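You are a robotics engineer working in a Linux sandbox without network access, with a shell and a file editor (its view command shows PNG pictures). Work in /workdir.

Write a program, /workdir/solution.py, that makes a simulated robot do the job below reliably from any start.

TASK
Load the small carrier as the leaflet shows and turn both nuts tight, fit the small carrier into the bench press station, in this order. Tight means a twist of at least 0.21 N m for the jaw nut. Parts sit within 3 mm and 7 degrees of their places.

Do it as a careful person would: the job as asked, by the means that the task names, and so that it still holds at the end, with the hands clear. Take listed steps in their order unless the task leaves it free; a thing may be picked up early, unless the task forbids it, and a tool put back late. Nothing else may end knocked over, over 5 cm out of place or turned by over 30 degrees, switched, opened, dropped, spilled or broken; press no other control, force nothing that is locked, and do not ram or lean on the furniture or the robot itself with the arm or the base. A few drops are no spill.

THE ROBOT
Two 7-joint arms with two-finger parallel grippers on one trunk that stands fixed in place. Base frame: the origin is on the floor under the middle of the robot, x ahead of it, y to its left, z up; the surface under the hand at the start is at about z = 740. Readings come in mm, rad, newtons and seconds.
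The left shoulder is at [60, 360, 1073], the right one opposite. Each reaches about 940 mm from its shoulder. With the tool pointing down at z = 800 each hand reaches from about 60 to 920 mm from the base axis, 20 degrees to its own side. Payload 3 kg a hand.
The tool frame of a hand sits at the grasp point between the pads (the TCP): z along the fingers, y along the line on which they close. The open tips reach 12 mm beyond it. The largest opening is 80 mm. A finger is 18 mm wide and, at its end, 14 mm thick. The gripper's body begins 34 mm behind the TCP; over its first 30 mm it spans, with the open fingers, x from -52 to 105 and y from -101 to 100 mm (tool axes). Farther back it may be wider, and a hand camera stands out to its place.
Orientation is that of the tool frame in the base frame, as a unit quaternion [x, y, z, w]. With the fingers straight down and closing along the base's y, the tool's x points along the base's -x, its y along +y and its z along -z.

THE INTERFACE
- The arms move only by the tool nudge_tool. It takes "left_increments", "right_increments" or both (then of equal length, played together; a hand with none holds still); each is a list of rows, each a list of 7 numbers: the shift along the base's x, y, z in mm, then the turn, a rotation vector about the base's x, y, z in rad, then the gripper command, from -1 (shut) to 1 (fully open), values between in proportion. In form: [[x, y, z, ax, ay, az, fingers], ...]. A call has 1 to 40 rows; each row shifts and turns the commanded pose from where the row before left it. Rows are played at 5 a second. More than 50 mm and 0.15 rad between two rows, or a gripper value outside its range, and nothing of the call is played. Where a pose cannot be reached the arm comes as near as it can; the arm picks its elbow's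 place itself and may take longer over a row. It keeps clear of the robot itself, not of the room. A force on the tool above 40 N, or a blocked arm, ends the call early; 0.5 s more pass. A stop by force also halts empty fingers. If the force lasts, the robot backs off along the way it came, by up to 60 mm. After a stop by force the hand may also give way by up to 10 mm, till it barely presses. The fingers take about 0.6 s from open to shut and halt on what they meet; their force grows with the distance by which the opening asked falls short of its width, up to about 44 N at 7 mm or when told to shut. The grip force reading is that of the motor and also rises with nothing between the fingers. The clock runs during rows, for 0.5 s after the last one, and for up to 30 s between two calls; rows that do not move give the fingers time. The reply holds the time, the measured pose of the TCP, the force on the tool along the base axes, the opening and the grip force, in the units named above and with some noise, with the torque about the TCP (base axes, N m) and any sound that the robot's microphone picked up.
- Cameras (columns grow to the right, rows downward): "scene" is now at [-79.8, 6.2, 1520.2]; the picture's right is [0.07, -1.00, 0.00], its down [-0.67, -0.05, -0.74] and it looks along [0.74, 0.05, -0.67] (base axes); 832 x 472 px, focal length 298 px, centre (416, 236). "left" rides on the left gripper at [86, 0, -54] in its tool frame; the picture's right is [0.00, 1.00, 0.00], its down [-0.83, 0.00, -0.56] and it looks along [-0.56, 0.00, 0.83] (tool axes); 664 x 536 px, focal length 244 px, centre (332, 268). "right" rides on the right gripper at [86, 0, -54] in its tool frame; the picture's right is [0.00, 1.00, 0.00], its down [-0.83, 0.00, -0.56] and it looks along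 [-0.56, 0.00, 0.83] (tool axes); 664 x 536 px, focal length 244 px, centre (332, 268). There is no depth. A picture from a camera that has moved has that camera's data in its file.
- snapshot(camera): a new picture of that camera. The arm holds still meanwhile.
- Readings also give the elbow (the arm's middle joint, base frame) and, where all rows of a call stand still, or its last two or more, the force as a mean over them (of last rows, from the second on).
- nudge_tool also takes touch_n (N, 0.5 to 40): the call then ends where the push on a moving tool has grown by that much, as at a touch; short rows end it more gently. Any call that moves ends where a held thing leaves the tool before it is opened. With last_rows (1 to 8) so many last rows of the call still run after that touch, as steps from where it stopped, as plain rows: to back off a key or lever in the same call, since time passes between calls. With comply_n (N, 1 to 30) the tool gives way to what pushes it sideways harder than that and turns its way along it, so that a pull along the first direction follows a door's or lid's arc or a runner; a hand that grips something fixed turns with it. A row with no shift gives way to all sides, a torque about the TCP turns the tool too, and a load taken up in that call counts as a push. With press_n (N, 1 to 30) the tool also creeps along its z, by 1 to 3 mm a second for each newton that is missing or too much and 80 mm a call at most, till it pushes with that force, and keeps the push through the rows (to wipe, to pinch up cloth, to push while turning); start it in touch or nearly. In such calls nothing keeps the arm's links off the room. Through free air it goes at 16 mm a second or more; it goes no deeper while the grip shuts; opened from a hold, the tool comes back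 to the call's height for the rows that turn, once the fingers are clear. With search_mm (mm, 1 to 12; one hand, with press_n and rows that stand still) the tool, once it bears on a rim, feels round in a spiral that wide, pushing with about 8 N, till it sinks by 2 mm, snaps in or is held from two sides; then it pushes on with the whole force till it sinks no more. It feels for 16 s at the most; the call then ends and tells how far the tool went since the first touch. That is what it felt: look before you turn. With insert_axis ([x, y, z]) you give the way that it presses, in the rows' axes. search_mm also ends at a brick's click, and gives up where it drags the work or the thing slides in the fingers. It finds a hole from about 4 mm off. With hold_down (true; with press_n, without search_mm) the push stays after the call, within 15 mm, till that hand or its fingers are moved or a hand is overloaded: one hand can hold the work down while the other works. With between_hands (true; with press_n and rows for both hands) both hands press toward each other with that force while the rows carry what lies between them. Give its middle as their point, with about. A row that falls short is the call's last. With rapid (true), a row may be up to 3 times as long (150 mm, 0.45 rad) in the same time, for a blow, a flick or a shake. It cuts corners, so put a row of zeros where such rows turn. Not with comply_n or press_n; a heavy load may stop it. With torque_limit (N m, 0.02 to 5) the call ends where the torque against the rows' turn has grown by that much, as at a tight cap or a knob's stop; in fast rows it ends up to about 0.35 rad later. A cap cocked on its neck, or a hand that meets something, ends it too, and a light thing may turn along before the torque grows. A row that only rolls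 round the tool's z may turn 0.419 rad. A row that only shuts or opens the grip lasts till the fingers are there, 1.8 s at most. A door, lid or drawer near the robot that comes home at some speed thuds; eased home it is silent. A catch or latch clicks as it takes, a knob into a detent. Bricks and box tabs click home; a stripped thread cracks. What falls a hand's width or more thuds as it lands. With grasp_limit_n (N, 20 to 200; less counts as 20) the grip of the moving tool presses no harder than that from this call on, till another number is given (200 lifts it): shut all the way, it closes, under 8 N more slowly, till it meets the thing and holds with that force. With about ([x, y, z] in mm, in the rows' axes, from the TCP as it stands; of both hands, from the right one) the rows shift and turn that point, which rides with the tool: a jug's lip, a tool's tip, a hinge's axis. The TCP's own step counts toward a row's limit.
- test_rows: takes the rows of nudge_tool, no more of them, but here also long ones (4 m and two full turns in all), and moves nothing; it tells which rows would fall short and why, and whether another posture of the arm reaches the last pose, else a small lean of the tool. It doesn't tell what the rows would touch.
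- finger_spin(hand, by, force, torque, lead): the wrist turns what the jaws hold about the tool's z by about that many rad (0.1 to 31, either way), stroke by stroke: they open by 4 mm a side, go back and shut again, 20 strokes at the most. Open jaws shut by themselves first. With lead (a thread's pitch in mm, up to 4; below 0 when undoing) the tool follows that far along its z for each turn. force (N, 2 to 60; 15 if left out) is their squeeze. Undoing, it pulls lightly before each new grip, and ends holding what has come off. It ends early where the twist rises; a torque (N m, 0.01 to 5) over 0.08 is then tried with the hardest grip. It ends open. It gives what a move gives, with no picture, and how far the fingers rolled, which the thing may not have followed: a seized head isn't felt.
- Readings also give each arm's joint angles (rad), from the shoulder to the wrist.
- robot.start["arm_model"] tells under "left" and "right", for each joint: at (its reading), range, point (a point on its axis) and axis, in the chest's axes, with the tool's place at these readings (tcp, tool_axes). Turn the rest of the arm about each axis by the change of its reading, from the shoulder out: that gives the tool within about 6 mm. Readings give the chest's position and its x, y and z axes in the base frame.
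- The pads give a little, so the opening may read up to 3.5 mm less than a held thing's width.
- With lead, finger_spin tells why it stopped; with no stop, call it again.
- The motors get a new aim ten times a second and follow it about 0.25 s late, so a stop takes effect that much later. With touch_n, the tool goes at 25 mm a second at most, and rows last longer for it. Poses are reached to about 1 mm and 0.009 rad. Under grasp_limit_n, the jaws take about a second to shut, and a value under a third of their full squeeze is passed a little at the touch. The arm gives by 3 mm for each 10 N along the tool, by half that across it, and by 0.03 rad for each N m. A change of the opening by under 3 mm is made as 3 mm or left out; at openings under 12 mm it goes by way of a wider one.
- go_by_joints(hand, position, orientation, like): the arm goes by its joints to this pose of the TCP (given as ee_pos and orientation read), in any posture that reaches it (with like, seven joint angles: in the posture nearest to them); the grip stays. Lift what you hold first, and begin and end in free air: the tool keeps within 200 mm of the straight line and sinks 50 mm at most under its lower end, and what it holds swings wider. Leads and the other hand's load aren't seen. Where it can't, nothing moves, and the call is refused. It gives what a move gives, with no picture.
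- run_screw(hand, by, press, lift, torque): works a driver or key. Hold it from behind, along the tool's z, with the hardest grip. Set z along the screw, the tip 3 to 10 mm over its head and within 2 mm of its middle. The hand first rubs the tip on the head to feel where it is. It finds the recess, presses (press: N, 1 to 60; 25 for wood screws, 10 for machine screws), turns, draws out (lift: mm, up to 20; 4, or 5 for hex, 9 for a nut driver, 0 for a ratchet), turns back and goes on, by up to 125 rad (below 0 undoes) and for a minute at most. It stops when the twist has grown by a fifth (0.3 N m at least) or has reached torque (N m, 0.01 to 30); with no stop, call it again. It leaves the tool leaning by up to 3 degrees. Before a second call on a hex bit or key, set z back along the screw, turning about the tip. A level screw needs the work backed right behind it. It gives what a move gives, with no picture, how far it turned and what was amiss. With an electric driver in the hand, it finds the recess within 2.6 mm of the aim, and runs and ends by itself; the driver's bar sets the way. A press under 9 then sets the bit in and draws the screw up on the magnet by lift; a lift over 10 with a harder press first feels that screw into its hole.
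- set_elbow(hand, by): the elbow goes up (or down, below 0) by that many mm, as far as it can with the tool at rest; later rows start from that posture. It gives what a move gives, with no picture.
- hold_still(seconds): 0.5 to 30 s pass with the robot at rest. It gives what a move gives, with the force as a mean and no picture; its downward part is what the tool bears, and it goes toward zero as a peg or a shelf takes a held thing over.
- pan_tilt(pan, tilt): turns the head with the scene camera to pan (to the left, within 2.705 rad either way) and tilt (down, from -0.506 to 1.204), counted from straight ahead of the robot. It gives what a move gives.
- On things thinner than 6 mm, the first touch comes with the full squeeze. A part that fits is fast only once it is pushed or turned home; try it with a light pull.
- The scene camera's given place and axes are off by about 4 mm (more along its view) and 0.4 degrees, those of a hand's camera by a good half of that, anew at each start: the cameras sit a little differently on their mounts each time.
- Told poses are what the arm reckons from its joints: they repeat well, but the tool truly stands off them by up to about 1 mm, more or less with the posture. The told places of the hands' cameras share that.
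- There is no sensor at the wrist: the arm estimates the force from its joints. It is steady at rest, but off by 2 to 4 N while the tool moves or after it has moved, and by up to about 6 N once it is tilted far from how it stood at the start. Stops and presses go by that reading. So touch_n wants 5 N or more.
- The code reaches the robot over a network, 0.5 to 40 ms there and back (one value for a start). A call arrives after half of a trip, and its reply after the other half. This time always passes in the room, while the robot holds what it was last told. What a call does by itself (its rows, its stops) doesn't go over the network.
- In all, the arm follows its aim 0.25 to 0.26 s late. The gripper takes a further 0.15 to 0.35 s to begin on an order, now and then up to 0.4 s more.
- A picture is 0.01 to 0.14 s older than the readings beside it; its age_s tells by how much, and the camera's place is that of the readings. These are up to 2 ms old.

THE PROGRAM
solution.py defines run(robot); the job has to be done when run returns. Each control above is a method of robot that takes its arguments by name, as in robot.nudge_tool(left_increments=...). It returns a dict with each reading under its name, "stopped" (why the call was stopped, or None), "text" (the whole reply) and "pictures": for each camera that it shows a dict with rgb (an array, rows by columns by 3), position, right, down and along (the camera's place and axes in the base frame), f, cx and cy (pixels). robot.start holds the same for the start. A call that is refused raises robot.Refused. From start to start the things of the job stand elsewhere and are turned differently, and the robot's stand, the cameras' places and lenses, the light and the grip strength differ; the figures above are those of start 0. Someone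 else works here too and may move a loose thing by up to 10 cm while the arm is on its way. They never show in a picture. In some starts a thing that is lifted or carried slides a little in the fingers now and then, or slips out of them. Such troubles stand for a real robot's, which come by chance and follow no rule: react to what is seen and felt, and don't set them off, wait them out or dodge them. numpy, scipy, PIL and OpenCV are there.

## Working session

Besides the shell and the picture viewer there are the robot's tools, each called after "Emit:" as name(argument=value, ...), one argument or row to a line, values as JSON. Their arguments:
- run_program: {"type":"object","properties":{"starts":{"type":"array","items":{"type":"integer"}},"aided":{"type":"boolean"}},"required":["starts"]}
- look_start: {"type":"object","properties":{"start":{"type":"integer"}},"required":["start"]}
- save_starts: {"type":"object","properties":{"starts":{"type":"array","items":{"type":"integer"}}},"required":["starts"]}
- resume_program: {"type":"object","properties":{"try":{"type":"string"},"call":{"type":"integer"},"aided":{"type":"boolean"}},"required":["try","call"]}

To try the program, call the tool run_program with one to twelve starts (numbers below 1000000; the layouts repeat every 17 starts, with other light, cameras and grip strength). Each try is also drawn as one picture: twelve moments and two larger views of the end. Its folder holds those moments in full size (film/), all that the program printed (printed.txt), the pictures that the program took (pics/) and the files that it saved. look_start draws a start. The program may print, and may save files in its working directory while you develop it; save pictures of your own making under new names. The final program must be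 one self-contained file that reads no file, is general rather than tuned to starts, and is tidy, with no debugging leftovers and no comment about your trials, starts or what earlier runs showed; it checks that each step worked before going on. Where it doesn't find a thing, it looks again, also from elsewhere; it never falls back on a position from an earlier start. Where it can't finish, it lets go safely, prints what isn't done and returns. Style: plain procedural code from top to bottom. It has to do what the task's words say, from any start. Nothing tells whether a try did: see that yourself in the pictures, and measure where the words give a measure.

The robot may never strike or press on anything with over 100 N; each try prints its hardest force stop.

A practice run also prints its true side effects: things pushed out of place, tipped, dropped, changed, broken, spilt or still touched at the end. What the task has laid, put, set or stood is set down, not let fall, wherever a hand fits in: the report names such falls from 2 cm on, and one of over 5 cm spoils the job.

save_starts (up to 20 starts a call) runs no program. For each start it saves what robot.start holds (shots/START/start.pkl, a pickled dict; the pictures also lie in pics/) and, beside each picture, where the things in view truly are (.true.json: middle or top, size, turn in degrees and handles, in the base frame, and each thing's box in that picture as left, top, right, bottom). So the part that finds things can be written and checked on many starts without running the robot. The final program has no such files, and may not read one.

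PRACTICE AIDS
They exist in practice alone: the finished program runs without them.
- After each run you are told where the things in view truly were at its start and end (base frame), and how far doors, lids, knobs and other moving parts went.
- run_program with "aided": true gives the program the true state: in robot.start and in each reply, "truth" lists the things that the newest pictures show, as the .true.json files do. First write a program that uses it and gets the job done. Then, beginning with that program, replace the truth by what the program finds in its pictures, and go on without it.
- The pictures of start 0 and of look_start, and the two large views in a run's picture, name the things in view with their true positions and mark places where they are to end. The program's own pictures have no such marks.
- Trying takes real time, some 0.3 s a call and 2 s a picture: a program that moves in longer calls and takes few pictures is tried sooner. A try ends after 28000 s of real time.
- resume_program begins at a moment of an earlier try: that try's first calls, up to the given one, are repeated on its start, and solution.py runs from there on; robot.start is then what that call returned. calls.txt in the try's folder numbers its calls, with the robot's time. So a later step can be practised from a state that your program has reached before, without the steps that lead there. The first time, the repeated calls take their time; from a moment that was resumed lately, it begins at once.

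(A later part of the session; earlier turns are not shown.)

Emit:
run_program(
  starts=[65,70,71,72,73,74,75,76,77,78,79,80],
  aided=true,
)

```text
start 65: the program ran to its end; ended at 1079 s after 643 calls; force stops 1, the hardest at 40 N; side effects: none; picture: runs/046_start65/film.png
truly, at the start (base frame, mm): small carrier middle [665.0, 57.0, 789.0], turned -98.0 degrees; carrier dowel middle [612.0, 431.0, 757.0], turned -83.0 degrees; side plate middle [674.0, 413.0, 767.0], turned -83.0 degrees; carrier dowel middle [617.0, 386.0, 757.0], turned -83.0 degrees; side plate middle [686.0, 313.0, 767.0], turned -83.0 degrees; nylon pad middle [791.0, 313.0, 758.0], turned -83.0 degrees; finned head middle [777.0, 437.0, 781.0], turned -83.0 degrees; clamp jaw middle [856.0, -164.0, 763.0], turned -75.0 degrees; short guide middle [716.0, -134.0, 764.0], turned -75.0 degrees; guide drift middle [739.0, -219.0, 761.0], turned -75.0 degrees; short guide middle [727.0, -176.0, 764.0], turned -75.0 degrees; guide drift middle [751.0, -261.0, 761.0], turned -75.0 degrees; jaw nut middle [781.0, -143.0, 765.0], turned -75.0 degrees; jaw nut middle [802.0, -220.0, 765.0], turned -75.0 degrees; bench press station top [910.0, 90.0, 770.0], turned -90.0 degrees; jaw board middle [796.0, -180.0, 752.0], turned -75.0 degrees
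truly, at the end (base frame, mm): small carrier middle [909.0, 90.0, 819.0], turned -90.0 degrees; side plate middle [915.0, 90.0, 796.0], turned -90.0 degrees; finned head middle [960.0, 90.0, 817.0], turned -90.0 degrees; clamp jaw middle [960.0, 90.0, 849.0], turned -90.0 degrees; short guide middle [959.0, 108.0, 850.0], turned -89.0 degrees; guide drift middle [959.0, 107.0, 873.0], turned -89.0 degrees; short guide middle [959.0, 72.0, 850.0], turned -90.0 degrees; guide drift middle [959.0, 72.0, 873.0], turned -90.0 degrees; jaw nut middle [959.0, 24.0, 861.0], turned -170.0 degrees; jaw nut middle [959.0, 156.0, 861.0], turned -143.0 degrees; bench press station top [910.0, 90.0, 770.0], turned -90.0 degrees; head board middle [725.0, 368.0, 747.0], turned -83.0 degrees; jaw board middle [796.0, -180.0, 752.0], turned -75.0 degrees
Done: the carrier is loaded, its nuts are tight and it stands in the press.

start 70: the program ran to its end; ended at 1025 s after 609 calls; force stops 0; side effects: none; picture: runs/046_start70/film.png
truly, at the start (base frame, mm): small carrier middle [682.0, 93.0, 789.0], turned -90.0 degrees; carrier dowel middle [610.0, 397.0, 757.0], turned -85.0 degrees; side plate middle [672.0, 377.0, 767.0], turned -85.0 degrees; carrier dowel middle [613.0, 352.0, 757.0], turned -85.0 degrees; side plate middle [680.0, 277.0, 767.0], turned -85.0 degrees; nylon pad middle [785.0, 274.0, 758.0], turned -85.0 degrees; finned head middle [775.0, 397.0, 781.0], turned -85.0 degrees; clamp jaw middle [708.0, -104.0, 763.0], turned -88.0 degrees; short guide middle [579.0, -43.0, 764.0], turned -88.0 degrees; guide drift middle [582.0, -131.0, 761.0], turned -88.0 degrees; short guide middle [581.0, -87.0, 764.0], turned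 -88.0 degrees; guide drift middle [584.0, -175.0, 761.0], turned -88.0 degrees; jaw nut middle [640.0, -67.0, 765.0], turned -88.0 degrees; jaw nut middle [643.0, -147.0, 765.0], turned -88.0 degrees; bench press station top [910.0, 90.0, 770.0], turned -90.0 degrees; jaw board middle [647.0, -107.0, 752.0], turned -88.0 degrees
truly, at the end (base frame, mm): small carrier middle [910.0, 90.0, 819.0], turned -90.0 degrees; side plate middle [916.0, 90.0, 796.0], turned -90.0 degrees; finned head middle [960.0, 89.0, 817.0], turned -90.0 degrees; clamp jaw middle [960.0, 90.0, 849.0], turned -90.0 degrees; short guide middle [960.0, 107.0, 850.0], turned -90.0 degrees; guide drift middle [960.0, 107.0, 873.0], turned -90.0 degrees; short guide middle [960.0, 71.0, 850.0], turned -90.0 degrees; guide drift middle [960.0, 71.0, 873.0], turned -90.0 degrees; jaw nut middle [960.0, 24.0, 861.0], turned 174.0 degrees; jaw nut middle [959.0, 156.0, 861.0], turned -149.0 degrees; bench press station top [910.0, 90.0, 770.0], turned -90.0 degrees; head board middle [720.0, 331.0, 747.0], turned -85.0 degrees; jaw board middle [646.0, -107.0, 752.0], turned -88.0 degrees
Done: the carrier is loaded, its nuts are tight and it stands in the press.

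start 71: the program ran to its end; ended at 1551 s after 816 calls; force stops 0; side effects: none; picture: runs/046_start71/film.png
truly, at the start (base frame, mm): small carrier middle [669.0, 92.0, 789.0], turned -86.0 degrees; carrier dowel middle [649.0, 437.0, 757.0], turned -98.0 degrees; side plate middle [705.0, 404.0, 767.0], turned -98.0 degrees; carrier dowel middle [643.0, 392.0, 757.0], turned -98.0 degrees; side plate middle [691.0, 305.0, 767.0], turned -98.0 degrees; nylon pad middle [794.0, 279.0, 758.0], turned -98.0 degrees; finned head middle [810.0, 402.0, 781.0], turned -98.0 degrees; clamp jaw middle [743.0, -135.0, 763.0], turned -98.0 degrees; short guide middle [626.0, -52.0, 764.0], turned -98.0 degrees; guide drift middle [614.0, -139.0, 761.0], turned -98.0 degrees; short guide middle [620.0, -95.0, 764.0], turned -98.0 degrees; guide drift middle [608.0, -182.0, 761.0], turned -98.0 degrees; jaw nut middle [682.0, -86.0, 765.0], turned -98.0 degrees; jaw nut middle [671.0, -165.0, 765.0], turned -98.0 degrees; bench press station top [910.0, 90.0, 770.0], turned -90.0 degrees; jaw board middle [681.0, -126.0, 752.0], turned -98.0 degrees
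truly, at the end (base frame, mm): small carrier middle [910.0, 90.0, 819.0], turned -90.0 degrees; side plate middle [916.0, 90.0, 796.0], turned -90.0 degrees; finned head middle [959.0, 90.0, 817.0], turned -90.0 degrees; clamp jaw middle [960.0, 89.0, 849.0], turned -90.0 degrees; short guide middle [958.0, 108.0, 850.0], turned -90.0 degrees; guide drift middle [958.0, 108.0, 873.0], turned -89.0 degrees; short guide middle [959.0, 72.0, 850.0], turned -90.0 degrees; guide drift middle [959.0, 72.0, 873.0], turned -89.0 degrees; jaw nut middle [960.0, 24.0, 861.0], turned 171.0 degrees; jaw nut middle [959.0, 156.0, 861.0], turned -151.0 degrees; bench press station top [910.0, 90.0, 770.0], turned -90.0 degrees; head board middle [743.0, 349.0, 747.0], turned -98.0 degrees; jaw board middle [681.0, -126.0, 752.0], turned -98.0 degrees
Done: the carrier is loaded, its nuts are tight and it stands in the press.

start 72: the program ran to its end; ended at 921 s after 567 calls; force stops 0; side effects: none; picture: runs/046_start72/film.png
truly, at the start (base frame, mm): small carrier middle [673.0, 50.0, 789.0], turned -93.0 degrees; carrier dowel middle [595.0, 427.0, 757.0], turned -99.0 degrees; side plate middle [650.0, 393.0, 767.0], turned -99.0 degrees; carrier dowel middle [588.0, 383.0, 757.0], turned -99.0 degrees; side plate middle [635.0, 294.0, 767.0], turned -99.0 degrees; nylon pad middle [736.0, 266.0, 758.0], turned -99.0 degrees; finned head middle [756.0, 388.0, 781.0], turned -99.0 degrees; clamp jaw middle [736.0, -150.0, 763.0], turned -92.0 degrees; short guide middle [611.0, -80.0, 764.0], turned -92.0 degrees; guide drift middle [608.0, -168.0, 761.0], turned -92.0 degrees; short guide middle [610.0, -124.0, 764.0], turned -92.0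 degrees; guide drift middle [607.0, -212.0, 761.0], turned -92.0 degrees; jaw nut middle [670.0, -108.0, 765.0], turned -92.0 degrees; jaw nut middle [667.0, -188.0, 765.0], turned -92.0 degrees; bench press station top [910.0, 90.0, 770.0], turned -90.0 degrees; jaw board middle [674.0, -148.0, 752.0], turned -92.0 degrees
truly, at the end (base frame, mm): small carrier middle [909.0, 90.0, 819.0], turned -90.0 degrees; side plate middle [915.0, 90.0, 796.0], turned -90.0 degrees; finned head middle [959.0, 90.0, 817.0], turned -90.0 degrees; clamp jaw middle [959.0, 91.0, 849.0], turned -90.0 degrees; short guide middle [958.0, 108.0, 850.0], turned -90.0 degrees; guide drift middle [958.0, 108.0, 873.0], turned -90.0 degrees; short guide middle [959.0, 72.0, 850.0], turned -90.0 degrees; guide drift middle [958.0, 72.0, 873.0], turned -90.0 degrees; jaw nut middle [959.0, 24.0, 861.0], turned 164.0 degrees; jaw nut middle [959.0, 156.0, 861.0], turned -90.0 degrees; bench press station top [910.0, 90.0, 770.0], turned -90.0 degrees; head board middle [687.0, 336.0, 747.0], turned -99.0 degrees; jaw board middle [674.0, -148.0, 752.0], turned -92.0 degrees
Done: the carrier is loaded, its nuts are tight and it stands in the press.

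start 73: the program ran to its end; ended at 1068 s after 619 calls; force stops 0; side effects: none; picture: runs/046_start73/film.png
truly, at the start (base frame, mm): small carrier middle [723.0, 83.0, 789.0], turned -92.0 degrees; carrier dowel middle [657.0, 506.0, 757.0], turned -115.0 degrees; side plate middle [701.0, 458.0, 767.0], turned -115.0 degrees; carrier dowel middle [638.0, 465.0, 757.0], turned -115.0 degrees; side plate middle [659.0, 367.0, 767.0], turned -115.0 degrees; nylon pad middle [749.0, 312.0, 758.0], turned -115.0 degrees; finned head middle [801.0, 425.0, 781.0], turned -115.0 degrees; clamp jaw middle [778.0, -120.0, 763.0], turned -67.0 degrees; short guide middle [635.0, -108.0, 764.0], turned -67.0 degrees; guide drift middle [669.0, -190.0, 761.0], turned -67.0 degrees; short guide middle [652.0, -149.0, 764.0], turned -67.0 degrees; guide drift middle [687.0, -230.0, 761.0], turned -67.0 degrees; jaw nut middle [701.0, -109.0, 765.0], turned -67.0 degrees; jaw nut middle [732.0, -183.0, 765.0], turned -67.0 degrees; bench press station top [910.0, 90.0, 770.0], turned -90.0 degrees; head board middle [721.0, 394.0, 747.0], turned -115.0 degrees
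truly, at the end (base frame, mm): small carrier middle [910.0, 91.0, 819.0], turned -90.0 degrees; side plate middle [916.0, 91.0, 796.0], turned -89.0 degrees; finned head middle [959.0, 92.0, 817.0], turned -90.0 degrees; clamp jaw middle [960.0, 92.0, 849.0], turned -90.0 degrees; short guide middle [959.0, 110.0, 850.0], turned -89.0 degrees; guide drift middle [959.0, 110.0, 873.0], turned -91.0 degrees; short guide middle [960.0, 74.0, 850.0], turned -90.0 degrees; guide drift middle [960.0, 74.0, 873.0], turned -89.0 degrees; jaw nut middle [960.0, 26.0, 861.0], turned -157.0 degrees; jaw nut middle [959.0, 158.0, 861.0], turned -179.0 degrees; bench press station top [910.0, 90.0, 770.0], turned -90.0 degrees; head board middle [721.0, 394.0, 747.0], turned -115.0 degrees; jaw board middle [721.0, -144.0, 752.0], turned -67.0 degrees
Done: the carrier is loaded, its nuts are tight and it stands in the press.

start 74: the program ran to its end; ended at 731 s after 442 calls; force stops 1, the hardest at 40 N; side effects: none; picture: runs/046_start74/film.png
truly, at the start (base frame, mm): small carrier middle [711.0, 85.0, 789.0], turned -107.0 degrees; carrier dowel middle [668.0, 512.0, 757.0], turned -107.0 degrees; side plate middle [718.0, 471.0, 767.0], turned -107.0 degrees; carrier dowel middle [655.0, 469.0, 757.0], turned -107.0 degrees; side plate middle [689.0, 375.0, 767.0], turned -107.0 degrees; nylon pad middle [786.0, 333.0, 758.0], turned -107.0 degrees; finned head middle [822.0, 451.0, 781.0], turned -107.0 degrees; clamp jaw middle [775.0, -143.0, 763.0], turned -58.0 degrees; short guide middle [632.0, -153.0, 764.0], turned -58.0 degrees; guide drift middle [678.0, -228.0, 761.0], turned -58.0 degrees; short guide middle [655.0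, -191.0, 764.0], turned -58.0 degrees; guide drift middle [702.0, -266.0, 761.0], turned -58.0 degrees; jaw nut middle [697.0, -144.0, 765.0], turned -58.0 degrees; jaw nut middle [739.0, -212.0, 765.0], turned -58.0 degrees; bench press station top [910.0, 90.0, 770.0], turned -90.0 degrees; jaw board middle [722.0, -175.0, 752.0], turned -58.0 degrees
truly, at the end (base frame, mm): small carrier middle [604.0, 110.0, 789.0], turned -117.0 degrees; side plate middle [610.0, 108.0, 766.0], turned -117.0 degrees; side plate middle [687.0, 68.0, 766.0], turned -117.0 degrees; nylon pad middle [648.0, 88.0, 756.0], turned -117.0 degrees; finned head middle [649.0, 87.0, 787.0], turned -117.0 degrees; clamp jaw middle [649.0, 88.0, 819.0], turned -117.0 degrees; short guide middle [632.0, -153.0, 764.0], turned -58.0 degrees; guide drift middle [678.0, -228.0, 761.0], turned -58.0 degrees; short guide middle [655.0, -191.0, 764.0], turned -58.0 degrees; guide drift middle [702.0, -266.0, 761.0], turned -58.0 degrees; jaw nut middle [618.0, 29.0, 831.0], turned 135.0 degrees; jaw nut middle [678.0, 147.0, 831.0], turned -117.0 degrees; bench press station top [910.0, 90.0, 770.0], turned -90.0 degrees; head board middle [747.0, 410.0, 747.0], turned -107.0 degrees; jaw board middle [722.0, -175.0, 752.0], turned -58.0 degrees
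Stopped: the left hand does not get out of the way. Not done: loading the guides and drifts, fitting into the press.

start 75: the program ran to its end; ended at 921 s after 571 calls; force stops 0; side effects: none; picture: runs/046_start75/film.png
truly, at the start (base frame, mm): small carrier middle [720.0, 102.0, 789.0], turned -118.0 degrees; carrier dowel middle [597.0, 465.0, 757.0], turned -95.0 degrees; side plate middle [654.0, 435.0, 767.0], turned -95.0 degrees; carrier dowel middle [593.0, 420.0, 757.0], turned -95.0 degrees; side plate middle [646.0, 335.0, 767.0], turned -95.0 degrees; nylon pad middle [750.0, 314.0, 758.0], turned -95.0 degrees; finned head middle [760.0, 438.0, 781.0], turned -95.0 degrees; clamp jaw middle [797.0, -176.0, 763.0], turned -102.0 degrees; short guide middle [687.0, -84.0, 764.0], turned -102.0 degrees; guide drift middle [668.0, -170.0, 761.0], turned -102.0 degrees; short guide middle [678.0, -127.0, 764.0], turned -102.0 degrees; guide drift middle [659.0, -213.0, 761.0], turned -102.0 degrees; jaw nut middle [740.0, -122.0, 765.0], turned -102.0 degrees; jaw nut middle [723.0, -200.0, 765.0], turned -102.0 degrees; bench press station top [910.0, 90.0, 770.0], turned -90.0 degrees; jaw board middle [736.0, -162.0, 752.0], turned -102.0 degrees
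truly, at the end (base frame, mm): small carrier middle [909.0, 91.0, 819.0], turned -90.0 degrees; side plate middle [915.0, 91.0, 796.0], turned -90.0 degrees; finned head middle [960.0, 91.0, 817.0], turned -90.0 degrees; clamp jaw middle [960.0, 91.0, 849.0], turned -90.0 degrees; short guide middle [960.0, 109.0, 850.0], turned -91.0 degrees; guide drift middle [960.0, 109.0, 873.0], turned -90.0 degrees; short guide middle [960.0, 73.0, 850.0], turned -91.0 degrees; guide drift middle [959.0, 73.0, 873.0], turned -90.0 degrees; jaw nut middle [959.0, 25.0, 861.0], turned 126.0 degrees; jaw nut middle [959.0, 157.0, 861.0], turned -90.0 degrees; bench press station top [910.0, 90.0, 770.0], turned -90.0 degrees; head board middle [695.0, 381.0, 747.0], turned -95.0 degrees; jaw board middle [736.0, -162.0, 752.0], turned -102.0 degrees
Done: the carrier is loaded, its nuts are tight and it stands in the press.

start 76: the program ran to its end; ended at 974 s after 589 calls; force stops 0; side effects: none; picture: runs/046_start76/film.png
truly, at the start (base frame, mm): small carrier middle [677.0, 41.0, 789.0], turned -93.0 degrees; carrier dowel middle [615.0, 440.0, 757.0], turned -73.0 degrees; side plate middle [679.0, 433.0, 767.0], turned -73.0 degrees; carrier dowel middle [628.0, 396.0, 757.0], turned -73.0 degrees; side plate middle [708.0, 337.0, 767.0], turned -73.0 degrees; nylon pad middle [812.0, 356.0, 758.0], turned -73.0 degrees; finned head middle [776.0, 475.0, 781.0], turned -73.0 degrees; clamp jaw middle [873.0, -210.0, 763.0], turned -112.0 degrees; short guide middle [779.0, -102.0, 764.0], turned -112.0 degrees; guide drift middle [746.0, -183.0, 761.0], turned -112.0 degrees; short guide middle [762.0, -142.0, 764.0], turned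 -112.0 degrees; guide drift middle [730.0, -224.0, 761.0], turned -112.0 degrees; jaw nut middle [825.0, -148.0, 765.0], turned -112.0 degrees; jaw nut middle [795.0, -222.0, 765.0], turned -112.0 degrees; bench press station top [910.0, 90.0, 770.0], turned -90.0 degrees; head board middle [737.0, 398.0, 747.0], turned -73.0 degrees
truly, at the end (base frame, mm): small carrier middle [910.0, 89.0, 819.0], turned -90.0 degrees; side plate middle [916.0, 89.0, 796.0], turned -90.0 degrees; finned head middle [959.0, 89.0, 817.0], turned -90.0 degrees; clamp jaw middle [960.0, 89.0, 849.0], turned -90.0 degrees; short guide middle [959.0, 107.0, 850.0], turned -90.0 degrees; guide drift middle [959.0, 108.0, 873.0], turned -90.0 degrees; short guide middle [960.0, 72.0, 850.0], turned -91.0 degrees; guide drift middle [959.0, 72.0, 873.0], turned -90.0 degrees; jaw nut middle [960.0, 23.0, 861.0], turned -178.0 degrees; jaw nut middle [959.0, 155.0, 861.0], turned -145.0 degrees; bench press station top [910.0, 90.0, 770.0], turned -90.0 degrees; head board middle [737.0, 398.0, 747.0], turned -73.0 degrees
Done: the carrier is loaded, its nuts are tight and it stands in the press.

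start 77: the program ran to its end; ended at 927 s after 576 calls; force stops 0; side effects: none; picture: runs/046_start77/film.png
truly, at the start (base frame, mm): small carrier middle [707.0, 99.0, 789.0], turned -114.0 degrees; carrier dowel middle [602.0, 453.0, 757.0], turned -94.0 degrees; side plate middle [661.0, 424.0, 767.0], turned -94.0 degrees; carrier dowel middle [599.0, 408.0, 757.0], turned -94.0 degrees; side plate middle [654.0, 324.0, 767.0], turned -94.0 degrees; nylon pad middle [758.0, 305.0, 758.0], turned -94.0 degrees; finned head middle [766.0, 429.0, 781.0], turned -94.0 degrees; clamp jaw middle [852.0, -151.0, 763.0], turned -85.0 degrees; short guide middle [720.0, -95.0, 764.0], turned -85.0 degrees; guide drift middle [727.0, -183.0, 761.0], turned -85.0 degrees; short guide middle [723.0, -139.0, 764.0], turned -85.0 degrees; guide drift middle [730.0, -226.0, 761.0], turned -85.0 degrees; jaw nut middle [782.0, -116.0, 765.0], turned -85.0 degrees; jaw nut middle [788.0, -196.0, 765.0], turned -85.0 degrees; bench press station top [910.0, 90.0, 770.0], turned -90.0 degrees; jaw board middle [790.0, -155.0, 752.0], turned -85.0 degrees
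truly, at the end (base frame, mm): small carrier middle [911.0, 91.0, 819.0], turned -90.0 degrees; side plate middle [916.0, 91.0, 796.0], turned -90.0 degrees; finned head middle [960.0, 91.0, 817.0], turned -90.0 degrees; clamp jaw middle [960.0, 91.0, 849.0], turned -90.0 degrees; short guide middle [961.0, 109.0, 850.0], turned -89.0 degrees; guide drift middle [960.0, 109.0, 873.0], turned -89.0 degrees; short guide middle [960.0, 73.0, 850.0], turned -90.0 degrees; guide drift middle [960.0, 73.0, 873.0], turned -90.0 degrees; jaw nut middle [960.0, 25.0, 861.0], turned 154.0 degrees; jaw nut middle [960.0, 157.0, 861.0], turned -89.0 degrees; bench press station top [910.0, 90.0, 770.0], turned -90.0 degrees; head board middle [702.0, 371.0, 747.0], turned -94.0 degrees; jaw board middle [790.0, -155.0, 752.0], turned -85.0 degrees
Done: the carrier is loaded, its nuts are tight and it stands in the press.

start 78: the program ran to its end; ended at 960 s after 581 calls; force stops 0; side effects: none; picture: runs/046_start78/film.png
truly, at the start (base frame, mm): small carrier middle [741.0, 86.0, 789.0], turned -81.0 degrees; carrier dowel middle [620.0, 402.0, 757.0], turned -74.0 degrees; side plate middle [685.0, 395.0, 767.0], turned -74.0 degrees; carrier dowel middle [632.0, 359.0, 757.0], turned -74.0 degrees; side plate middle [712.0, 298.0, 767.0], turned -74.0 degrees; nylon pad middle [816.0, 316.0, 758.0], turned -74.0 degrees; finned head middle [782.0, 435.0, 781.0], turned -74.0 degrees; clamp jaw middle [832.0, -147.0, 763.0], turned -87.0 degrees; short guide middle [702.0, -88.0, 764.0], turned -87.0 degrees; guide drift middle [707.0, -176.0, 761.0], turned -87.0 degrees; short guide middle [704.0, -132.0, 764.0], turned -87.0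 degrees; guide drift middle [709.0, -220.0, 761.0], turned -87.0 degrees; jaw nut middle [763.0, -111.0, 765.0], turned -87.0 degrees; jaw nut middle [767.0, -191.0, 765.0], turned -87.0 degrees; bench press station top [910.0, 90.0, 770.0], turned -90.0 degrees; jaw board middle [770.0, -151.0, 752.0], turned -87.0 degrees
truly, at the end (base frame, mm): small carrier middle [910.0, 91.0, 819.0], turned -90.0 degrees; side plate middle [916.0, 91.0, 796.0], turned -90.0 degrees; finned head middle [960.0, 92.0, 817.0], turned -90.0 degrees; clamp jaw middle [959.0, 91.0, 849.0], turned -90.0 degrees; short guide middle [960.0, 110.0, 850.0], turned -89.0 degrees; guide drift middle [959.0, 110.0, 873.0], turned -90.0 degrees; short guide middle [960.0, 74.0, 850.0], turned -90.0 degrees; guide drift middle [960.0, 74.0, 873.0], turned -90.0 degrees; jaw nut middle [960.0, 25.0, 861.0], turned 153.0 degrees; jaw nut middle [959.0, 157.0, 861.0], turned -152.0 degrees; bench press station top [910.0, 90.0, 770.0], turned -90.0 degrees; head board middle [741.0, 359.0, 747.0], turned -74.0 degrees; jaw board middle [770.0, -151.0, 752.0], turned -87.0 degrees
Done: the carrier is loaded, its nuts are tight and it stands in the press.

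start 79: the program ran to its end; ended at 957 s after 586 calls; force stops 0; side effects: none; picture: runs/046_start79/film.png
truly, at the start (base frame, mm): small carrier middle [716.0, 66.0, 789.0], turned -93.0 degrees; carrier dowel middle [676.0, 452.0, 757.0], turned -104.0 degrees; side plate middle [728.0, 412.0, 767.0], turned -104.0 degrees; carrier dowel middle [665.0, 408.0, 757.0], turned -104.0 degrees; side plate middle [703.0, 316.0, 767.0], turned -104.0 degrees; nylon pad middle [802.0, 278.0, 758.0], turned -104.0 degrees; finned head middle [833.0, 398.0, 781.0], turned -104.0 degrees; clamp jaw middle [859.0, -196.0, 763.0], turned -110.0 degrees; short guide middle [763.0, -90.0, 764.0], turned -110.0 degrees; guide drift middle [733.0, -172.0, 761.0], turned -110.0 degrees; short guide middle [748.0, -131.0, 764.0], turned -110.0 degrees; guide drift middle [718.0, -214.0, 761.0], turned -110.0 degrees; jaw nut middle [810.0, -135.0, 765.0], turned -110.0 degrees; jaw nut middle [783.0, -210.0, 765.0], turned -110.0 degrees; bench press station top [910.0, 90.0, 770.0], turned -90.0 degrees; jaw board middle [801.0, -174.0, 752.0], turned -110.0 degrees
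truly, at the end (base frame, mm): small carrier middle [910.0, 92.0, 819.0], turned -90.0 degrees; side plate middle [916.0, 91.0, 796.0], turned -90.0 degrees; finned head middle [961.0, 91.0, 817.0], turned -89.0 degrees; clamp jaw middle [960.0, 91.0, 849.0], turned -90.0 degrees; short guide middle [960.0, 109.0, 850.0], turned -89.0 degrees; guide drift middle [960.0, 109.0, 873.0], turned -89.0 degrees; short guide middle [961.0, 73.0, 850.0], turned -88.0 degrees; guide drift middle [960.0, 73.0, 873.0], turned -89.0 degrees; jaw nut middle [960.0, 26.0, 861.0], turned 159.0 degrees; jaw nut middle [959.0, 158.0, 861.0], turned -110.0 degrees; bench press station top [910.0, 90.0, 770.0], turned -90.0 degrees; head board middle [759.0, 353.0, 747.0], turned -104.0 degrees; jaw board middle [801.0, -174.0, 752.0], turned -110.0 degrees
Done: the carrier is loaded, its nuts are tight and it stands in the press.

start 80: the program ran to its end; ended at 952 s after 582 calls; force stops 0; side effects: none; picture: runs/046_start80/film.png
truly, at the start (base frame, mm): small carrier middle [671.0, 99.0, 789.0], turned -103.0 degrees; carrier dowel middle [620.0, 417.0, 757.0], turned -81.0 degrees; side plate middle [684.0, 402.0, 767.0], turned -81.0 degrees; carrier dowel middle [627.0, 373.0, 757.0], turned -81.0 degrees; side plate middle [698.0, 303.0, 767.0], turned -81.0 degrees; nylon pad middle [804.0, 307.0, 758.0], turned -81.0 degrees; finned head middle [786.0, 429.0, 781.0], turned -81.0 degrees; clamp jaw middle [746.0, -119.0, 763.0], turned -83.0 degrees; short guide middle [612.0, -69.0, 764.0], turned -83.0 degrees; guide drift middle [623.0, -156.0, 761.0], turned -83.0 degrees; short guide middle [617.0, -112.0, 764.0], turned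 -83.0 degrees; guide drift middle [628.0, -200.0, 761.0], turned -83.0 degrees; jaw nut middle [675.0, -87.0, 765.0], turned -83.0 degrees; jaw nut middle [684.0, -167.0, 765.0], turned -83.0 degrees; bench press station top [910.0, 90.0, 770.0], turned -90.0 degrees; jaw board middle [685.0, -126.0, 752.0], turned -83.0 degrees
truly, at the end (base frame, mm): small carrier middle [910.0, 90.0, 819.0], turned -90.0 degrees; side plate middle [916.0, 91.0, 796.0], turned -90.0 degrees; finned head middle [960.0, 90.0, 817.0], turned -90.0 degrees; clamp jaw middle [960.0, 91.0, 849.0], turned -90.0 degrees; short guide middle [960.0, 108.0, 850.0], turned -91.0 degrees; guide drift middle [960.0, 108.0, 873.0], turned -90.0 degrees; short guide middle [960.0, 72.0, 850.0], turned -89.0 degrees; guide drift middle [960.0, 72.0, 873.0], turned -90.0 degrees; jaw nut middle [960.0, 25.0, 861.0], turned 179.0 degrees; jaw nut middle [959.0, 157.0, 861.0], turned -153.0 degrees; bench press station top [910.0, 90.0, 770.0], turned -90.0 degrees; head board middle [736.0, 359.0, 747.0], turned -81.0 degrees; jaw board middle [685.0, -126.0, 752.0], turned -83.0 degrees
Done: the carrier is loaded, its nuts are tight and it stands in the press.
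```

```bash
cd /workdir && cat src/c_motion.py && cat pl.sh && tail -40 runs/046_start74/calls.txt | cut -c1-250
```

```text
# ---------------------------------------------------------------- arms

UPPER_ARM, FOREARM, WRIST_OFFSET, HAND_LENGTH = 327.0, 393.0, 88.0, 207.0
ELBOW_CRANK = np.arctan(82.5 / 384)
PLAIN_POSTURE = [0, -0.3, 0, 2.58, 0, 0.85, 0]
TRAVEL_HEIGHT = 900.0
WIDER, LOOSE = 17.0, 10.0   # how far beyond a part's width the fingers open, to look at it and to let it go

rig = {}    # the robot, its last readings, the openings asked of its hands and the poses of their cameras


def reading(hand, name):
    return rig["readings"][f"{hand}_{name}"]


def tool_pose(hand):
    pose = shift(*reading(hand, "ee_pos"))
    pose[:3, :3] = Rotation.from_quat(reading(hand, "orientation")).as_matrix()
    return pose


def bearing(hand, pose):
    x, y, _ = pose[:3, 3] - SHOULDER[hand]
    return np.degrees(np.arctan2(y, x))


def middle_yaw(hand, pose):
    """The tool's yaw at which the wrist is in the middle of its range."""
    return bearing(hand, pose) - 45 * SIDE[hand]


def coordinates(hand, pose):
    """A tool pose as place, lean and yaw, with the yaw counted within the wrist's range."""
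    yaw, middle = yaw_of(pose @ DOWN), middle_yaw(hand, pose)
    lean = Rotation.from_matrix((pose @ DOWN @ turn(z=-yaw))[:3, :3]).as_rotvec(degrees=True)
    return np.array([*pose[:3, 3], *lean[:2], middle + wrapped(yaw - middle)])


def pose_from(x, y, z, lean_x, lean_y, yaw):
    return shift(x, y, z) @ turn(lean_x, lean_y) @ turn(z=yaw) @ DOWN


def spare_reach(hand, pose):
    """How much farther the arm could stretch with the tool at this pose."""
    to_shoulder = SHOULDER[hand] - moved(pose, (0, 0, -HAND_LENGTH))
    along = to_shoulder @ pose[:3, 2]
    across = np.linalg.norm(to_shoulder - along * pose[:3, 2])
    return UPPER_ARM + FOREARM - 1 - np.hypot(across - WRIST_OFFSET, along)


def within_reach(hand, pose):
    """The pose, leaned toward the shoulder as far as is needed and raised so that no finger dips."""
    outward = turn(z=bearing(hand, pose))
    for lean in np.arange(0, 30, 0.5):
        leaned = outward @ turn(y=-lean) @ outward.T @ pose
        leaned[:3, 3] = pose[:3, 3] + (0, 0, 0.7 * lean)
        if spare_reach(hand, leaned) > 3:
            break
    return leaned


def forearm_pose(hand, pose):
    """Where the forearm ends for a tool pose, with the elbow up and y toward the other arm."""
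    flange = moved(pose, (0, 0, -HAND_LENGTH))
    wrist = flange
    for _ in range(3):
        span = wrist - SHOULDER[hand]
        length = np.linalg.norm(span)
        cosine = (length ** 2 + FOREARM ** 2 - UPPER_ARM ** 2) / (2 * length * FOREARM)
        dip = np.arccos(np.clip(cosine, -1, 1)) + ELBOW_CRANK
        level = np.cross((0, 0, 1), span)
        along = Rotation.from_rotvec(dip * level / np.linalg.norm(level)).apply(span / length)
        axis = np.cross(along, pose[:3, 2])
        axis /= np.linalg.norm(axis)
        wrist = flange - WRIST_OFFSET * np.cross(pose[:3, 2], axis)
    forearm = shift(*wrist)
    forearm[:3, :3] = np.stack([np.cross(-SIDE[hand] * axis, along), -SIDE[hand] * axis, along], 1)
    return forearm


def play(hand, steps, **options):
    """Plays rows of shifts and turns. Returns whether they ran to their end."""
    rows = [[*map(float, step), rig["opening"][hand] / 40 - 1] for step in steps]
    for first in range(0, len(rows), 40):
        rig["readings"] = rig["robot"].nudge_tool(**{f"{hand}_increments": rows[first:first + 40]}, **options)
        if rig["readings"]["stopped"]:
            return False
    return True


def way_between(start, end):
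    """The shift and the turn from one pose to another, as in a row."""
    return np.array([*(end - start)[:3, 3], *Rotation.from_matrix(end[:3, :3] @ start[:3, :3].T).as_rotvec()])


def move(hand, *poses, step=45.0, swing=8.0, **options):
    """Takes the tool through poses, by at most step mm and swing degrees a row."""
    last, steps = tool_pose(hand), []
    for pose in poses:
        start = coordinates(hand, last)
        way = coordinates(hand, pose) - start
        count = int(max(np.linalg.norm(way[:3]) / step, (np.linalg.norm(way[3:5]) + abs(way[5])) / swing)) + 1
        for k in range(1, count + 1):
            now = pose_from(*(start + way * k / count))
            steps.append(way_between(last, now))
            last = now
    return play(hand, steps, **options)


def move_together(start, end, count, **options):
    """Moves both shut hands as one in that many rows, so that a pose which rides with them goes from start to end."""
    rows = [[*map(float, way_between(start, end) / count), -1]] * count
    about = (start - tool_pose("right"))[:3, 3].tolist()
    rig["readings"] = rig["robot"].nudge_tool(left_increments=rows, right_increments=rows, about=about, **options)


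def rise(hand, by, step=10.0):
    return move(hand, within_reach(hand, shift(z=by) @ tool_pose(hand)), step=step)


def sink_to(hand, pose, heights=(5, 2.5, 0)):
    """Comes down to a pose in short stages, each of which makes up for what the one before it missed."""
    for height in heights:
        move(hand, shift(z=height) @ pose, step=5)


def travel(hand, pose, opening=None):
    """Goes to a pose by way of a height that clears everything on the bench."""
    if opening is not None:
        rig["opening"][hand] = opening
    here = tool_pose(hand)
    if alike(here, pose, 15, 15):
        return move(hand, pose, step=20)
    over = [within_reach(hand, shift(z=TRAVEL_HEIGHT - end[2, 3]) @ end) for end in (here, pose)]
    return move(hand, *[top for top, end in zip(over, (here, pose)) if end[2, 3] < TRAVEL_HEIGHT], pose, step=35)


def twisted(hand):
    """How far the upper arm has drifted round its own axis, in rad."""
    return abs(reading(hand, "joint angles")[2])


def park(hand):
    """Takes an empty hand aside, and there brings its arm back to a plain posture."""
    aside = pose_from(480, 360 * SIDE[hand], 1000, 0, 0, 0)
    for _ in range(3):
        if apart(tool_pose(hand), aside) > 10:
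            travel(hand, aside, 80)
    if twisted(hand) > 0.3 or apart(tool_pose(hand), aside) > 10:
        with contextlib.suppress(rig["robot"].Refused):
            rig["readings"] = rig["robot"].go_by_joints(
                hand=hand, position=aside[:3, 3].tolist(), orientation=[0, 1, 0, 0], like=PLAIN_POSTURE)
    if apart(tool_pose(hand), aside) > 100:
        raise RuntimeError(f"the {hand} hand does not get out of the way")


def make_way_for(hand):
    park("left" if hand == "right" else "right")
    if twisted(hand) > 0.7:
        park(hand)


def grip(hand, opening, **options):
    rig["opening"][hand] = opening
    play(hand, np.zeros((2, 6)), **options)


def holding(hand, width):
    return rig["opening"][hand] == 0 and abs(reading(hand, "grip_width") - width + 0.6) < 3


def let_go(hand):
    """Opens the fingers, after setting down whatever is still between them."""
    width = reading(hand, "grip_width")
    if rig["opening"][hand] == 0 and width > 2:
        move(hand, shift(z=TABLE + 12 - tool_pose(hand)[2, 3]) @ tool_pose(hand), step=2, touch_n=6)
        grip(hand, min(80, width + LOOSE))
    rise(hand, 35)


def pause(seconds=0.5):
    rig["readings"] = rig["robot"].hold_still(seconds=seconds)


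def look(hand):
    """A view from a hand's camera. The first one with open fingers also calibrates it."""
    pause()
    picture = rig["robot"].snapshot(camera=hand)["pictures"][hand]
    opening = reading(hand, "grip_width")
    told = Rotation.from_matrix(np.stack([picture[axis] for axis in ("right", "down", "along")], 1))
    tool = shift(*reading(hand, "ee_pos"))
    tool[:3, :3] = told.as_matrix() @ LENS[:3, :3].T
    view = {"rgb": np.asarray(picture["rgb"], np.float32), "f": picture["f"], "tool": tool,
            "centre": np.array([picture["cx"], picture["cy"]]),
            "solids": placed(finger_solids(opening), tool)["solids"]}
    if hand not in rig["lens"] and opening > 75:
        lens, share = lens_pose(view, tool, opening)
        if share > 0.8:
            rig["lens"][hand] = lens
    view["camera"] = tool @ rig["lens"].get(hand, LENS)
    return view


def behind(view, *things):
    """The view, with things (shape, pose) added to what may hide something."""
    return dict(view, solids=view["solids"] + [solid for thing in things for solid in placed(*thing)["solids"]])


# ---------------------------------------------------------------- keeping clear
# A relief is a map of the heights of what stands on the bench, one cell for each square mm.

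RELIEF_CORNER, RELIEF_SIZE = np.array([300, -600]), (900, 1600)
HEADROOM = 12.0
STEEPEST = 54.0


def relief_of(things):
    relief = np.full(RELIEF_SIZE, TABLE, np.float32)
    solids = [corners for thing in things for corners in placed(*thing)["corners"]]
    for corners in sorted(solids, key=lambda corners: corners[:, 2].max()):
        cells = np.round(corners[:, :2] - RELIEF_CORNER).astype(np.int32)
        cv2.fillConvexPoly(relief, cv2.convexHull(cells[:, ::-1].copy()), corners[:, 2].max())
    return relief


def ground(relief, points):
    cells = np.clip(points[..., :2] - RELIEF_CORNER + 0.5, 0, np.subtract(RELIEF_SIZE, 1)).astype(int)
    return relief[cells[..., 0], cells[..., 1]]


def overlap(relief, pose, points):
    """How far points that ride on a pose must rise to be clear of the relief."""
    points = moved(pose, points)
    return (ground(relief, points) - points[:, 2]).max()


def arm_overlap(hand, relief, pose, points):
    """How far the tool must rise for both the points that ride on it and the forearm to be clear."""
    return max(overlap(relief, pose, points), overlap(relief, forearm_pose(hand, pose), forearm_points()))


def comfortable(hand, pose, slack=0.0):
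    """Whether the arm reaches a pose with its wrist neither at the end of its turn nor stretched straight."""
    wound = abs(coordinates(hand, pose)[5] - middle_yaw(hand, pose))
    outward = pose[:3, 2] @ turn(z=bearing(hand, pose))[:3, 0]
    lean = tilt_of(pose @ DOWN)
    return (lean < STEEPEST and spare_reach(hand, pose) > 3 + slack and wound + lean / 2 < 162 - slack
            and -0.4 + slack / 150 < outward < 0.64 - slack / 150)


def usable(hand, pose, opening, relief, slack=0.0):
    return comfortable(hand, pose, slack) and arm_overlap(hand, relief, pose, hand_points(opening)) < 0.5


def low_route(hand, stops, points, relief):
    """Coordinates of waypoints along the stops, each as low as keeps the points clear."""
    places = [coordinates(hand, stop) for stop in stops]
    route = [places[0]]
    for start, end in zip(places, places[1:]):
        count = int(max(np.linalg.norm((end - start)[:2]) / 22, np.linalg.norm((end - start)[3:]) / 8)) + 1
        route += list(np.linspace(start, end, 5 * count + 1)[1:])
    clear = [place[2] + arm_overlap(hand, relief, pose_from(*place), points) + HEADROOM for place in route]
    route, clear = np.array(route[::5]), maximum_filter1d(clear, 17, mode="nearest")[::5]
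    clear[[0, -1]] = np.maximum(clear, route[:, 2])[[0, -1]]
    route[:, 2] = np.minimum(np.maximum.accumulate(clear), np.maximum.accumulate(clear[::-1])[::-1])
    return route
#!/usr/bin/env python3
"""pl.sh RUN [from to] [-s]: compact log"""
import sys,re
short='-s' in sys.argv;A=[a for a in sys.argv[1:] if a!='-s']
a,b=(int(A[1]),int(A[2])) if len(A)>2 else (0,99999)
last=None
import os
D=f'/workdir/runs/{A[0]}/'
for l in open(D+('log.txt' if os.path.exists(D+'log.txt') else 'printed.txt')):
    l=l.rstrip();note=''
    m=re.search(r"hardest press of base, trunk or arm so far: (\d+)",l);n=re.search(r"stops so far: (\d+), the hardest at (\d+)",l)
    state=(m and m.group(1),n and n.group(2))
    if (m or n) and state!=last: note=' <<press %s, stop %s>>'%state;last=state
    l=re.sub(r"""['"](hardest press|stops so far|(left|right) joints allow)[^\]]*?['"](, |(?=\]))""","",l);l=re.sub(r'\["(left|right) joints allow.*','',l).replace('[]','').rstrip()
    l=re.sub(r'STOP +(stopped in row \d+ \([a-z ]*\): )?the force on the tool changed.{0,15}','TOUCH',l)
    c=re.match(r' *[\d.]+ c(\d+)',l)
    if c and not a<=int(c.group(1))<=b: continue
    if not note:
        if re.search(r"c\d+ +[lr] \w+ \{\} .* [\d.]+$",l) and not re.search(r' (pick|take_hold|let_go|tighten) ',l): continue
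        if 'refine 5' in l or ' find ' in l: continue
        if short and not re.search(r'==|!!|refine 3|grasp|Stopped|Done|Error|STOP|thud|Traceback|RETURN',l): continue
        if short and re.search('== (find_loose|see_at|tighten |run_down|slide_c|load|tighten_nuts|fit_into)|torque_limit|RETURNED',l): continue
    print(re.sub(r' +',' ',l)[:170]+note)
403 655.0 s nudge_tool
404 656.1 s nudge_tool
405 663.6 s nudge_tool
406 664.7 s hold_still
407 664.7 s snapshot
408 666.5 s nudge_tool
409 668.0 s nudge_tool
410 669.1 s hold_still
411 669.1 s snapshot
412 671.2 s nudge_tool
413 672.0 s nudge_tool
414 676.8 s nudge_tool
415 678.1 s nudge_tool
416 686.0 s nudge_tool
417 687.1 s hold_still
418 687.1 s snapshot
419 688.8 s nudge_tool
420 690.4 s nudge_tool
421 691.4 s hold_still
422 691.5 s snapshot
423 692.9 s nudge_tool
424 694.6 s nudge_tool
425 696.0 s nudge_tool
426 700.8 s nudge_tool
427 702.8 s nudge_tool
428 704.1 s nudge_tool
429 705.5 s nudge_tool
430 707.2 s nudge_tool
431 709.2 s nudge_tool
432 710.0 s nudge_tool
433 710.7 s nudge_tool
434 713.2 s go_by_joints
435 714.6 s nudge_tool
436 715.9 s nudge_tool
437 719.7 s nudge_tool
438 720.5 s nudge_tool
439 721.2 s nudge_tool
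440 724.8 s go_by_joints
441 728.7 s nudge_tool
442 731.2 s go_by_joints
```

View /workdir/runs/046_start74/film.png

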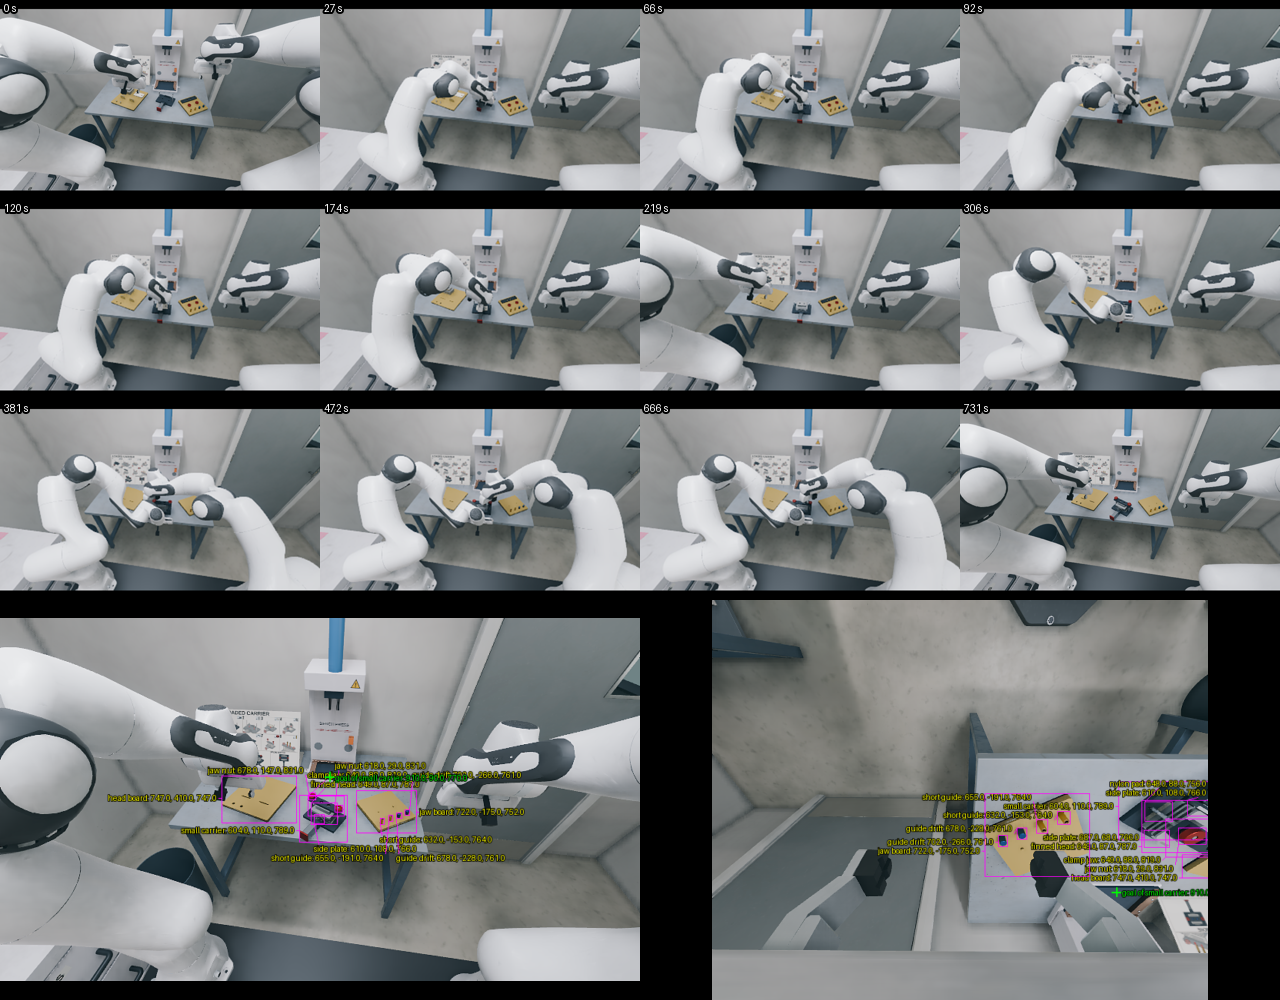

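```bash
cd /workdir && ./pl.sh 046_start74 425 445; echo; grep -n "take_hold\|go_by_j" runs/046_start74/log.txt | cut -c1-260 | tail -30; sed -n 1,80p src/z_debug.py
```

```text
 696.0 c425 r tighten {'torque_limit': 0.22} [639.5 153.8 838.9] F [0.7, 1.1, 0.3] Tz 0.27 w 28.2 40.3 STOP the torque grew by the amount asked; the com
 700.8 c426 r tighten {} [640.1 153.4 839.6] F [-2.7, -4.1, 0.4] Tz 0.73 w 28.8 39.9
 702.8 c427 r tighten {} [640. 153.5 839.7] F [-1.8, 1.1, 0.3] Tz 0.27 w 46.8 0.0
 707.2 c430 == load left guide right
 709.2 c431 l travel {} [487.4 90.6 863.9] F [0.8, -0.2, 1.7] Tz -0.04 w 80.0 0.0 ['left hand out of reach, approached as far as the arm can: row 2 (row 2: the arm would 
 710.0 c432 l travel {} [487.5 90.5 863.6] F [1.0, -0.1, 1.9] Tz -0.04 w 80.0 0.0 ['left hand out of reach, approached as far as the arm can: row 1 (row 1: the arm would 
 710.7 c433 l travel {} [487.5 90.5 863.5] F [0.9, -0.2, 1.7] Tz -0.04 w 80.0 0.0 ['left hand out of reach, approached as far as the arm can: row 1 (row 1: the arm would 
 713.2 c434 by joints left [-0.9 1.4 1.5 2.5 -2.1 1.4 1.7] [-0.3 0.6 0.9 2.4 -1.6 1.1 1.4] stopped (left hand): the force on the tool passed its limit at 40 N (the readin
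Stopped: the left hand does not get out of the way. Not done: loading the guides and drifts, fitting into the press.
Traceback (most recent call last):
 File "solution.py", line 1630, in outer
 return inner(*a, **k)
 File "solution.py", line 1265, in load
 make_way_for(hand)
 ~~~~~~~~~~~~^^^^^^
 File "solution.py", line 577, in make_way_for
 park("left" if hand == "right" else "right")
 ~~~~^^^^^^^^^^^^^^^^^^^^^^^^^^^^^^^^^^^^^^^^
 File "solution.py", line 573, in park
 raise RuntimeError(f"the {hand} hand does not get out of the way")
RuntimeError: the left hand does not get out of the way
 713.2 c434 == wind_up
 719.7 c437 l travel {} [495. 143.5 904.3] F [1.6, 1.7, 1.9] Tz 0.0 w 80.0 0.0 ['left hand out of reach, approached as far as the arm can: row 3 (row 3: the arm would mee
 720.5 c438 l travel {} [495. 143.2 904.3] F [1.5, 1.3, 1.9] Tz 0.02 w 80.0 0.1 ['left hand out of reach, approached as far as the arm can: row 1 (row 1: the arm would me
 721.2 c439 l travel {} [494.9 143.2 904.3] F [1.6, 1.3, 2.0] Tz 0.04 w 80.0 0.0 ['left hand out of reach, approached as far as the arm can: row 1 (row 1: the arm would m
 724.8 c440 by joints left [ 1.8 0.3 -1.1 2.5 -0.9 0.6 1. ] [-0. -0.3 0. 2.6 -0. 0.8 -0. ]
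 731.2 c442 by joints right [ 1.1 -0.6 -1.1 2.5 -0.6 1. 0.4] [-0. -0.3 0. 2.6 0. 0.8 -0. ]
 731.2 c442 RETURNED

7:  25.7 c18    l take_hold {'touch_n': 8} [695.7  90.6 765.4] F [-0.8, -0.3, 0.7] Tz 0.13 w 56.0 0.1  
8:  27.1 c19    l take_hold {} [695.3  90.3 765.4] F [-0.9, 1.0, 0.5] Tz 0.22 w 32.0 40.1  
125: 310.1 c217    l take_hold {'touch_n': 8} [489.4  90.9 768. ] F [0.9, -0.7, 2.7] Tz 0.05 w 60.0 0.0  
126: 311.7 c218    l take_hold {} [488.8  90.6 768.1] F [1.2, -0.4, 2.7] Tz -0.04 w 42.0 39.9  


# ---- development hooks
import pickle as _pk, traceback as _tb, sys as _sys
np.set_printoptions(precision=1, suppress=True, linewidth=200)
_D = {"log": [], "truth": [], "depth": 0, "n": 0, "calls": 0}
_TN = {"dowel": "carrier dowel", "side plate": "side plate", "pad": "nylon pad", "head": "finned head", "jaw": "clamp jaw",
       "guide": "short guide", "drift": "guide drift", "nut": "jaw nut"}


_print, _LOG = print, open("log.txt", "w")


def print(*a):
    _print(*a, file=_LOG, flush=True)
    if str(a[0]).startswith(("Done", "Stopped")):
        _print(*a)


def _p(pose):
    return "(%.1f %.1f %.1f y%.1f t%.1f)" % (*pose[:3, 3], yaw_of(pose), tilt_of(pose))


def _say(*a):
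    print("%6.1f c%d" % (rig["readings"]["t"], _D["calls"]), *a)


def _true(kind, pose):
    name = _TN.get(kind, "small carrier")
    L = [t for t in _D["truth"] if t["name"] == name]
    if not L:
        return ""
    at = moved(pose, (-49.5, 0, 49)) if name == "small carrier" else pose[:3, 3]
    t = min(L, key=lambda t: np.linalg.norm(t["centre"][:2] - at[:2]))
    return "| true-est %s z %s yaw %s tilt %s" % (t["centre"][:2] - at[:2], t["foot_top_z"], t["yaw"] + 90, t["tilt"])


def _kind(shape):
    return next((k for k, s in SHAPES.items() if s is shape), "stack")


class _Robot:
    def __init__(s, r):
        s.r, s.start, s.Refused = r, r.start, r.Refused

    def __getattr__(s, name):
        def call(**k):
            out = getattr(s.r, name)(**k)
            _D["calls"] += 1
            if name == "snapshot":
                _D["truth"] = out.get("truth", [])
            elif name == "go_by_joints":
                print("%6.1f c%d" % (out["t"], _D["calls"]), "  by joints", k["hand"], np.array(rig["readings"][k["hand"] + "_joint angles"]), np.array(out[k["hand"] + "_joint angles"]), out["stopped"] or "")
            elif name == "nudge_tool":
                h = "left" if "left_increments" in k else "right"
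                opts = {a: b for a, b in k.items() if "incre" not in a}
                extra = [l for l in out["text"].split("\n") if l and "joints allow" not in l and not l.startswith(("hardest press", "stops so far", "left_", "right_", "t:", "chest", "head pan", "truth", "stopped", "left joints", "right joints"))]
                if "about" in k:
                    for hh in SIDE:
                        print("%6.1f c%d" % (out["t"], _D["calls"]), "   both", hh[0], np.array(out[hh + "_ee_pos"]), "F", out[hh + "_ft_force"], "T", out[hh + "_ft_torque"], "w", out[hh + "_grip_width"], out[hh + "_gripper_force"], out["stopped"] or "", [e[:200] for e in extra] or "")
                elif out["stopped"] or opts or extra or (len(k[h + "_increments"]) == 2 and not np.any(np.array(k[h + "_increments"])[:, :6])) or _sys._getframe(3).f_code.co_name == "roll":
                    print("%6.1f c%d" % (out["t"], _D["calls"]), "  ", h[0], _sys._getframe(4).f_code.co_name.replace("<genexpr>", "carry"), opts, np.array(out[h + "_ee_pos"]), "F", out[h + "_ft_force"], "Tz", out[h + "_ft_torque"][2],
                          "w", out[h + "_grip_width"], out[h + "_gripper_force"], "STOP " + out["stopped"].split(":")[-1][:45] if out["stopped"] else "", [e[:400] for e in extra] or "")
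            return out
        return call


def _wrap(name):
    inner = globals()[name]

    def outer(view, shape, *a, **k):
        _D["depth"] += 1
        try:
            out = inner(view, shape, *a, **k)
        finally:
            _D["depth"] -= 1
        if _D["depth"] == 0 and _sys._getframe(1).f_code.co_name not in ("lens_pose", "refine"):
            pose, share = out
            kind = _kind(shape)
            _say("  #%d" % _D["calls"], _sys._getframe(1).f_code.co_name, kind, _p(pose), "share %.2f" % share,
```

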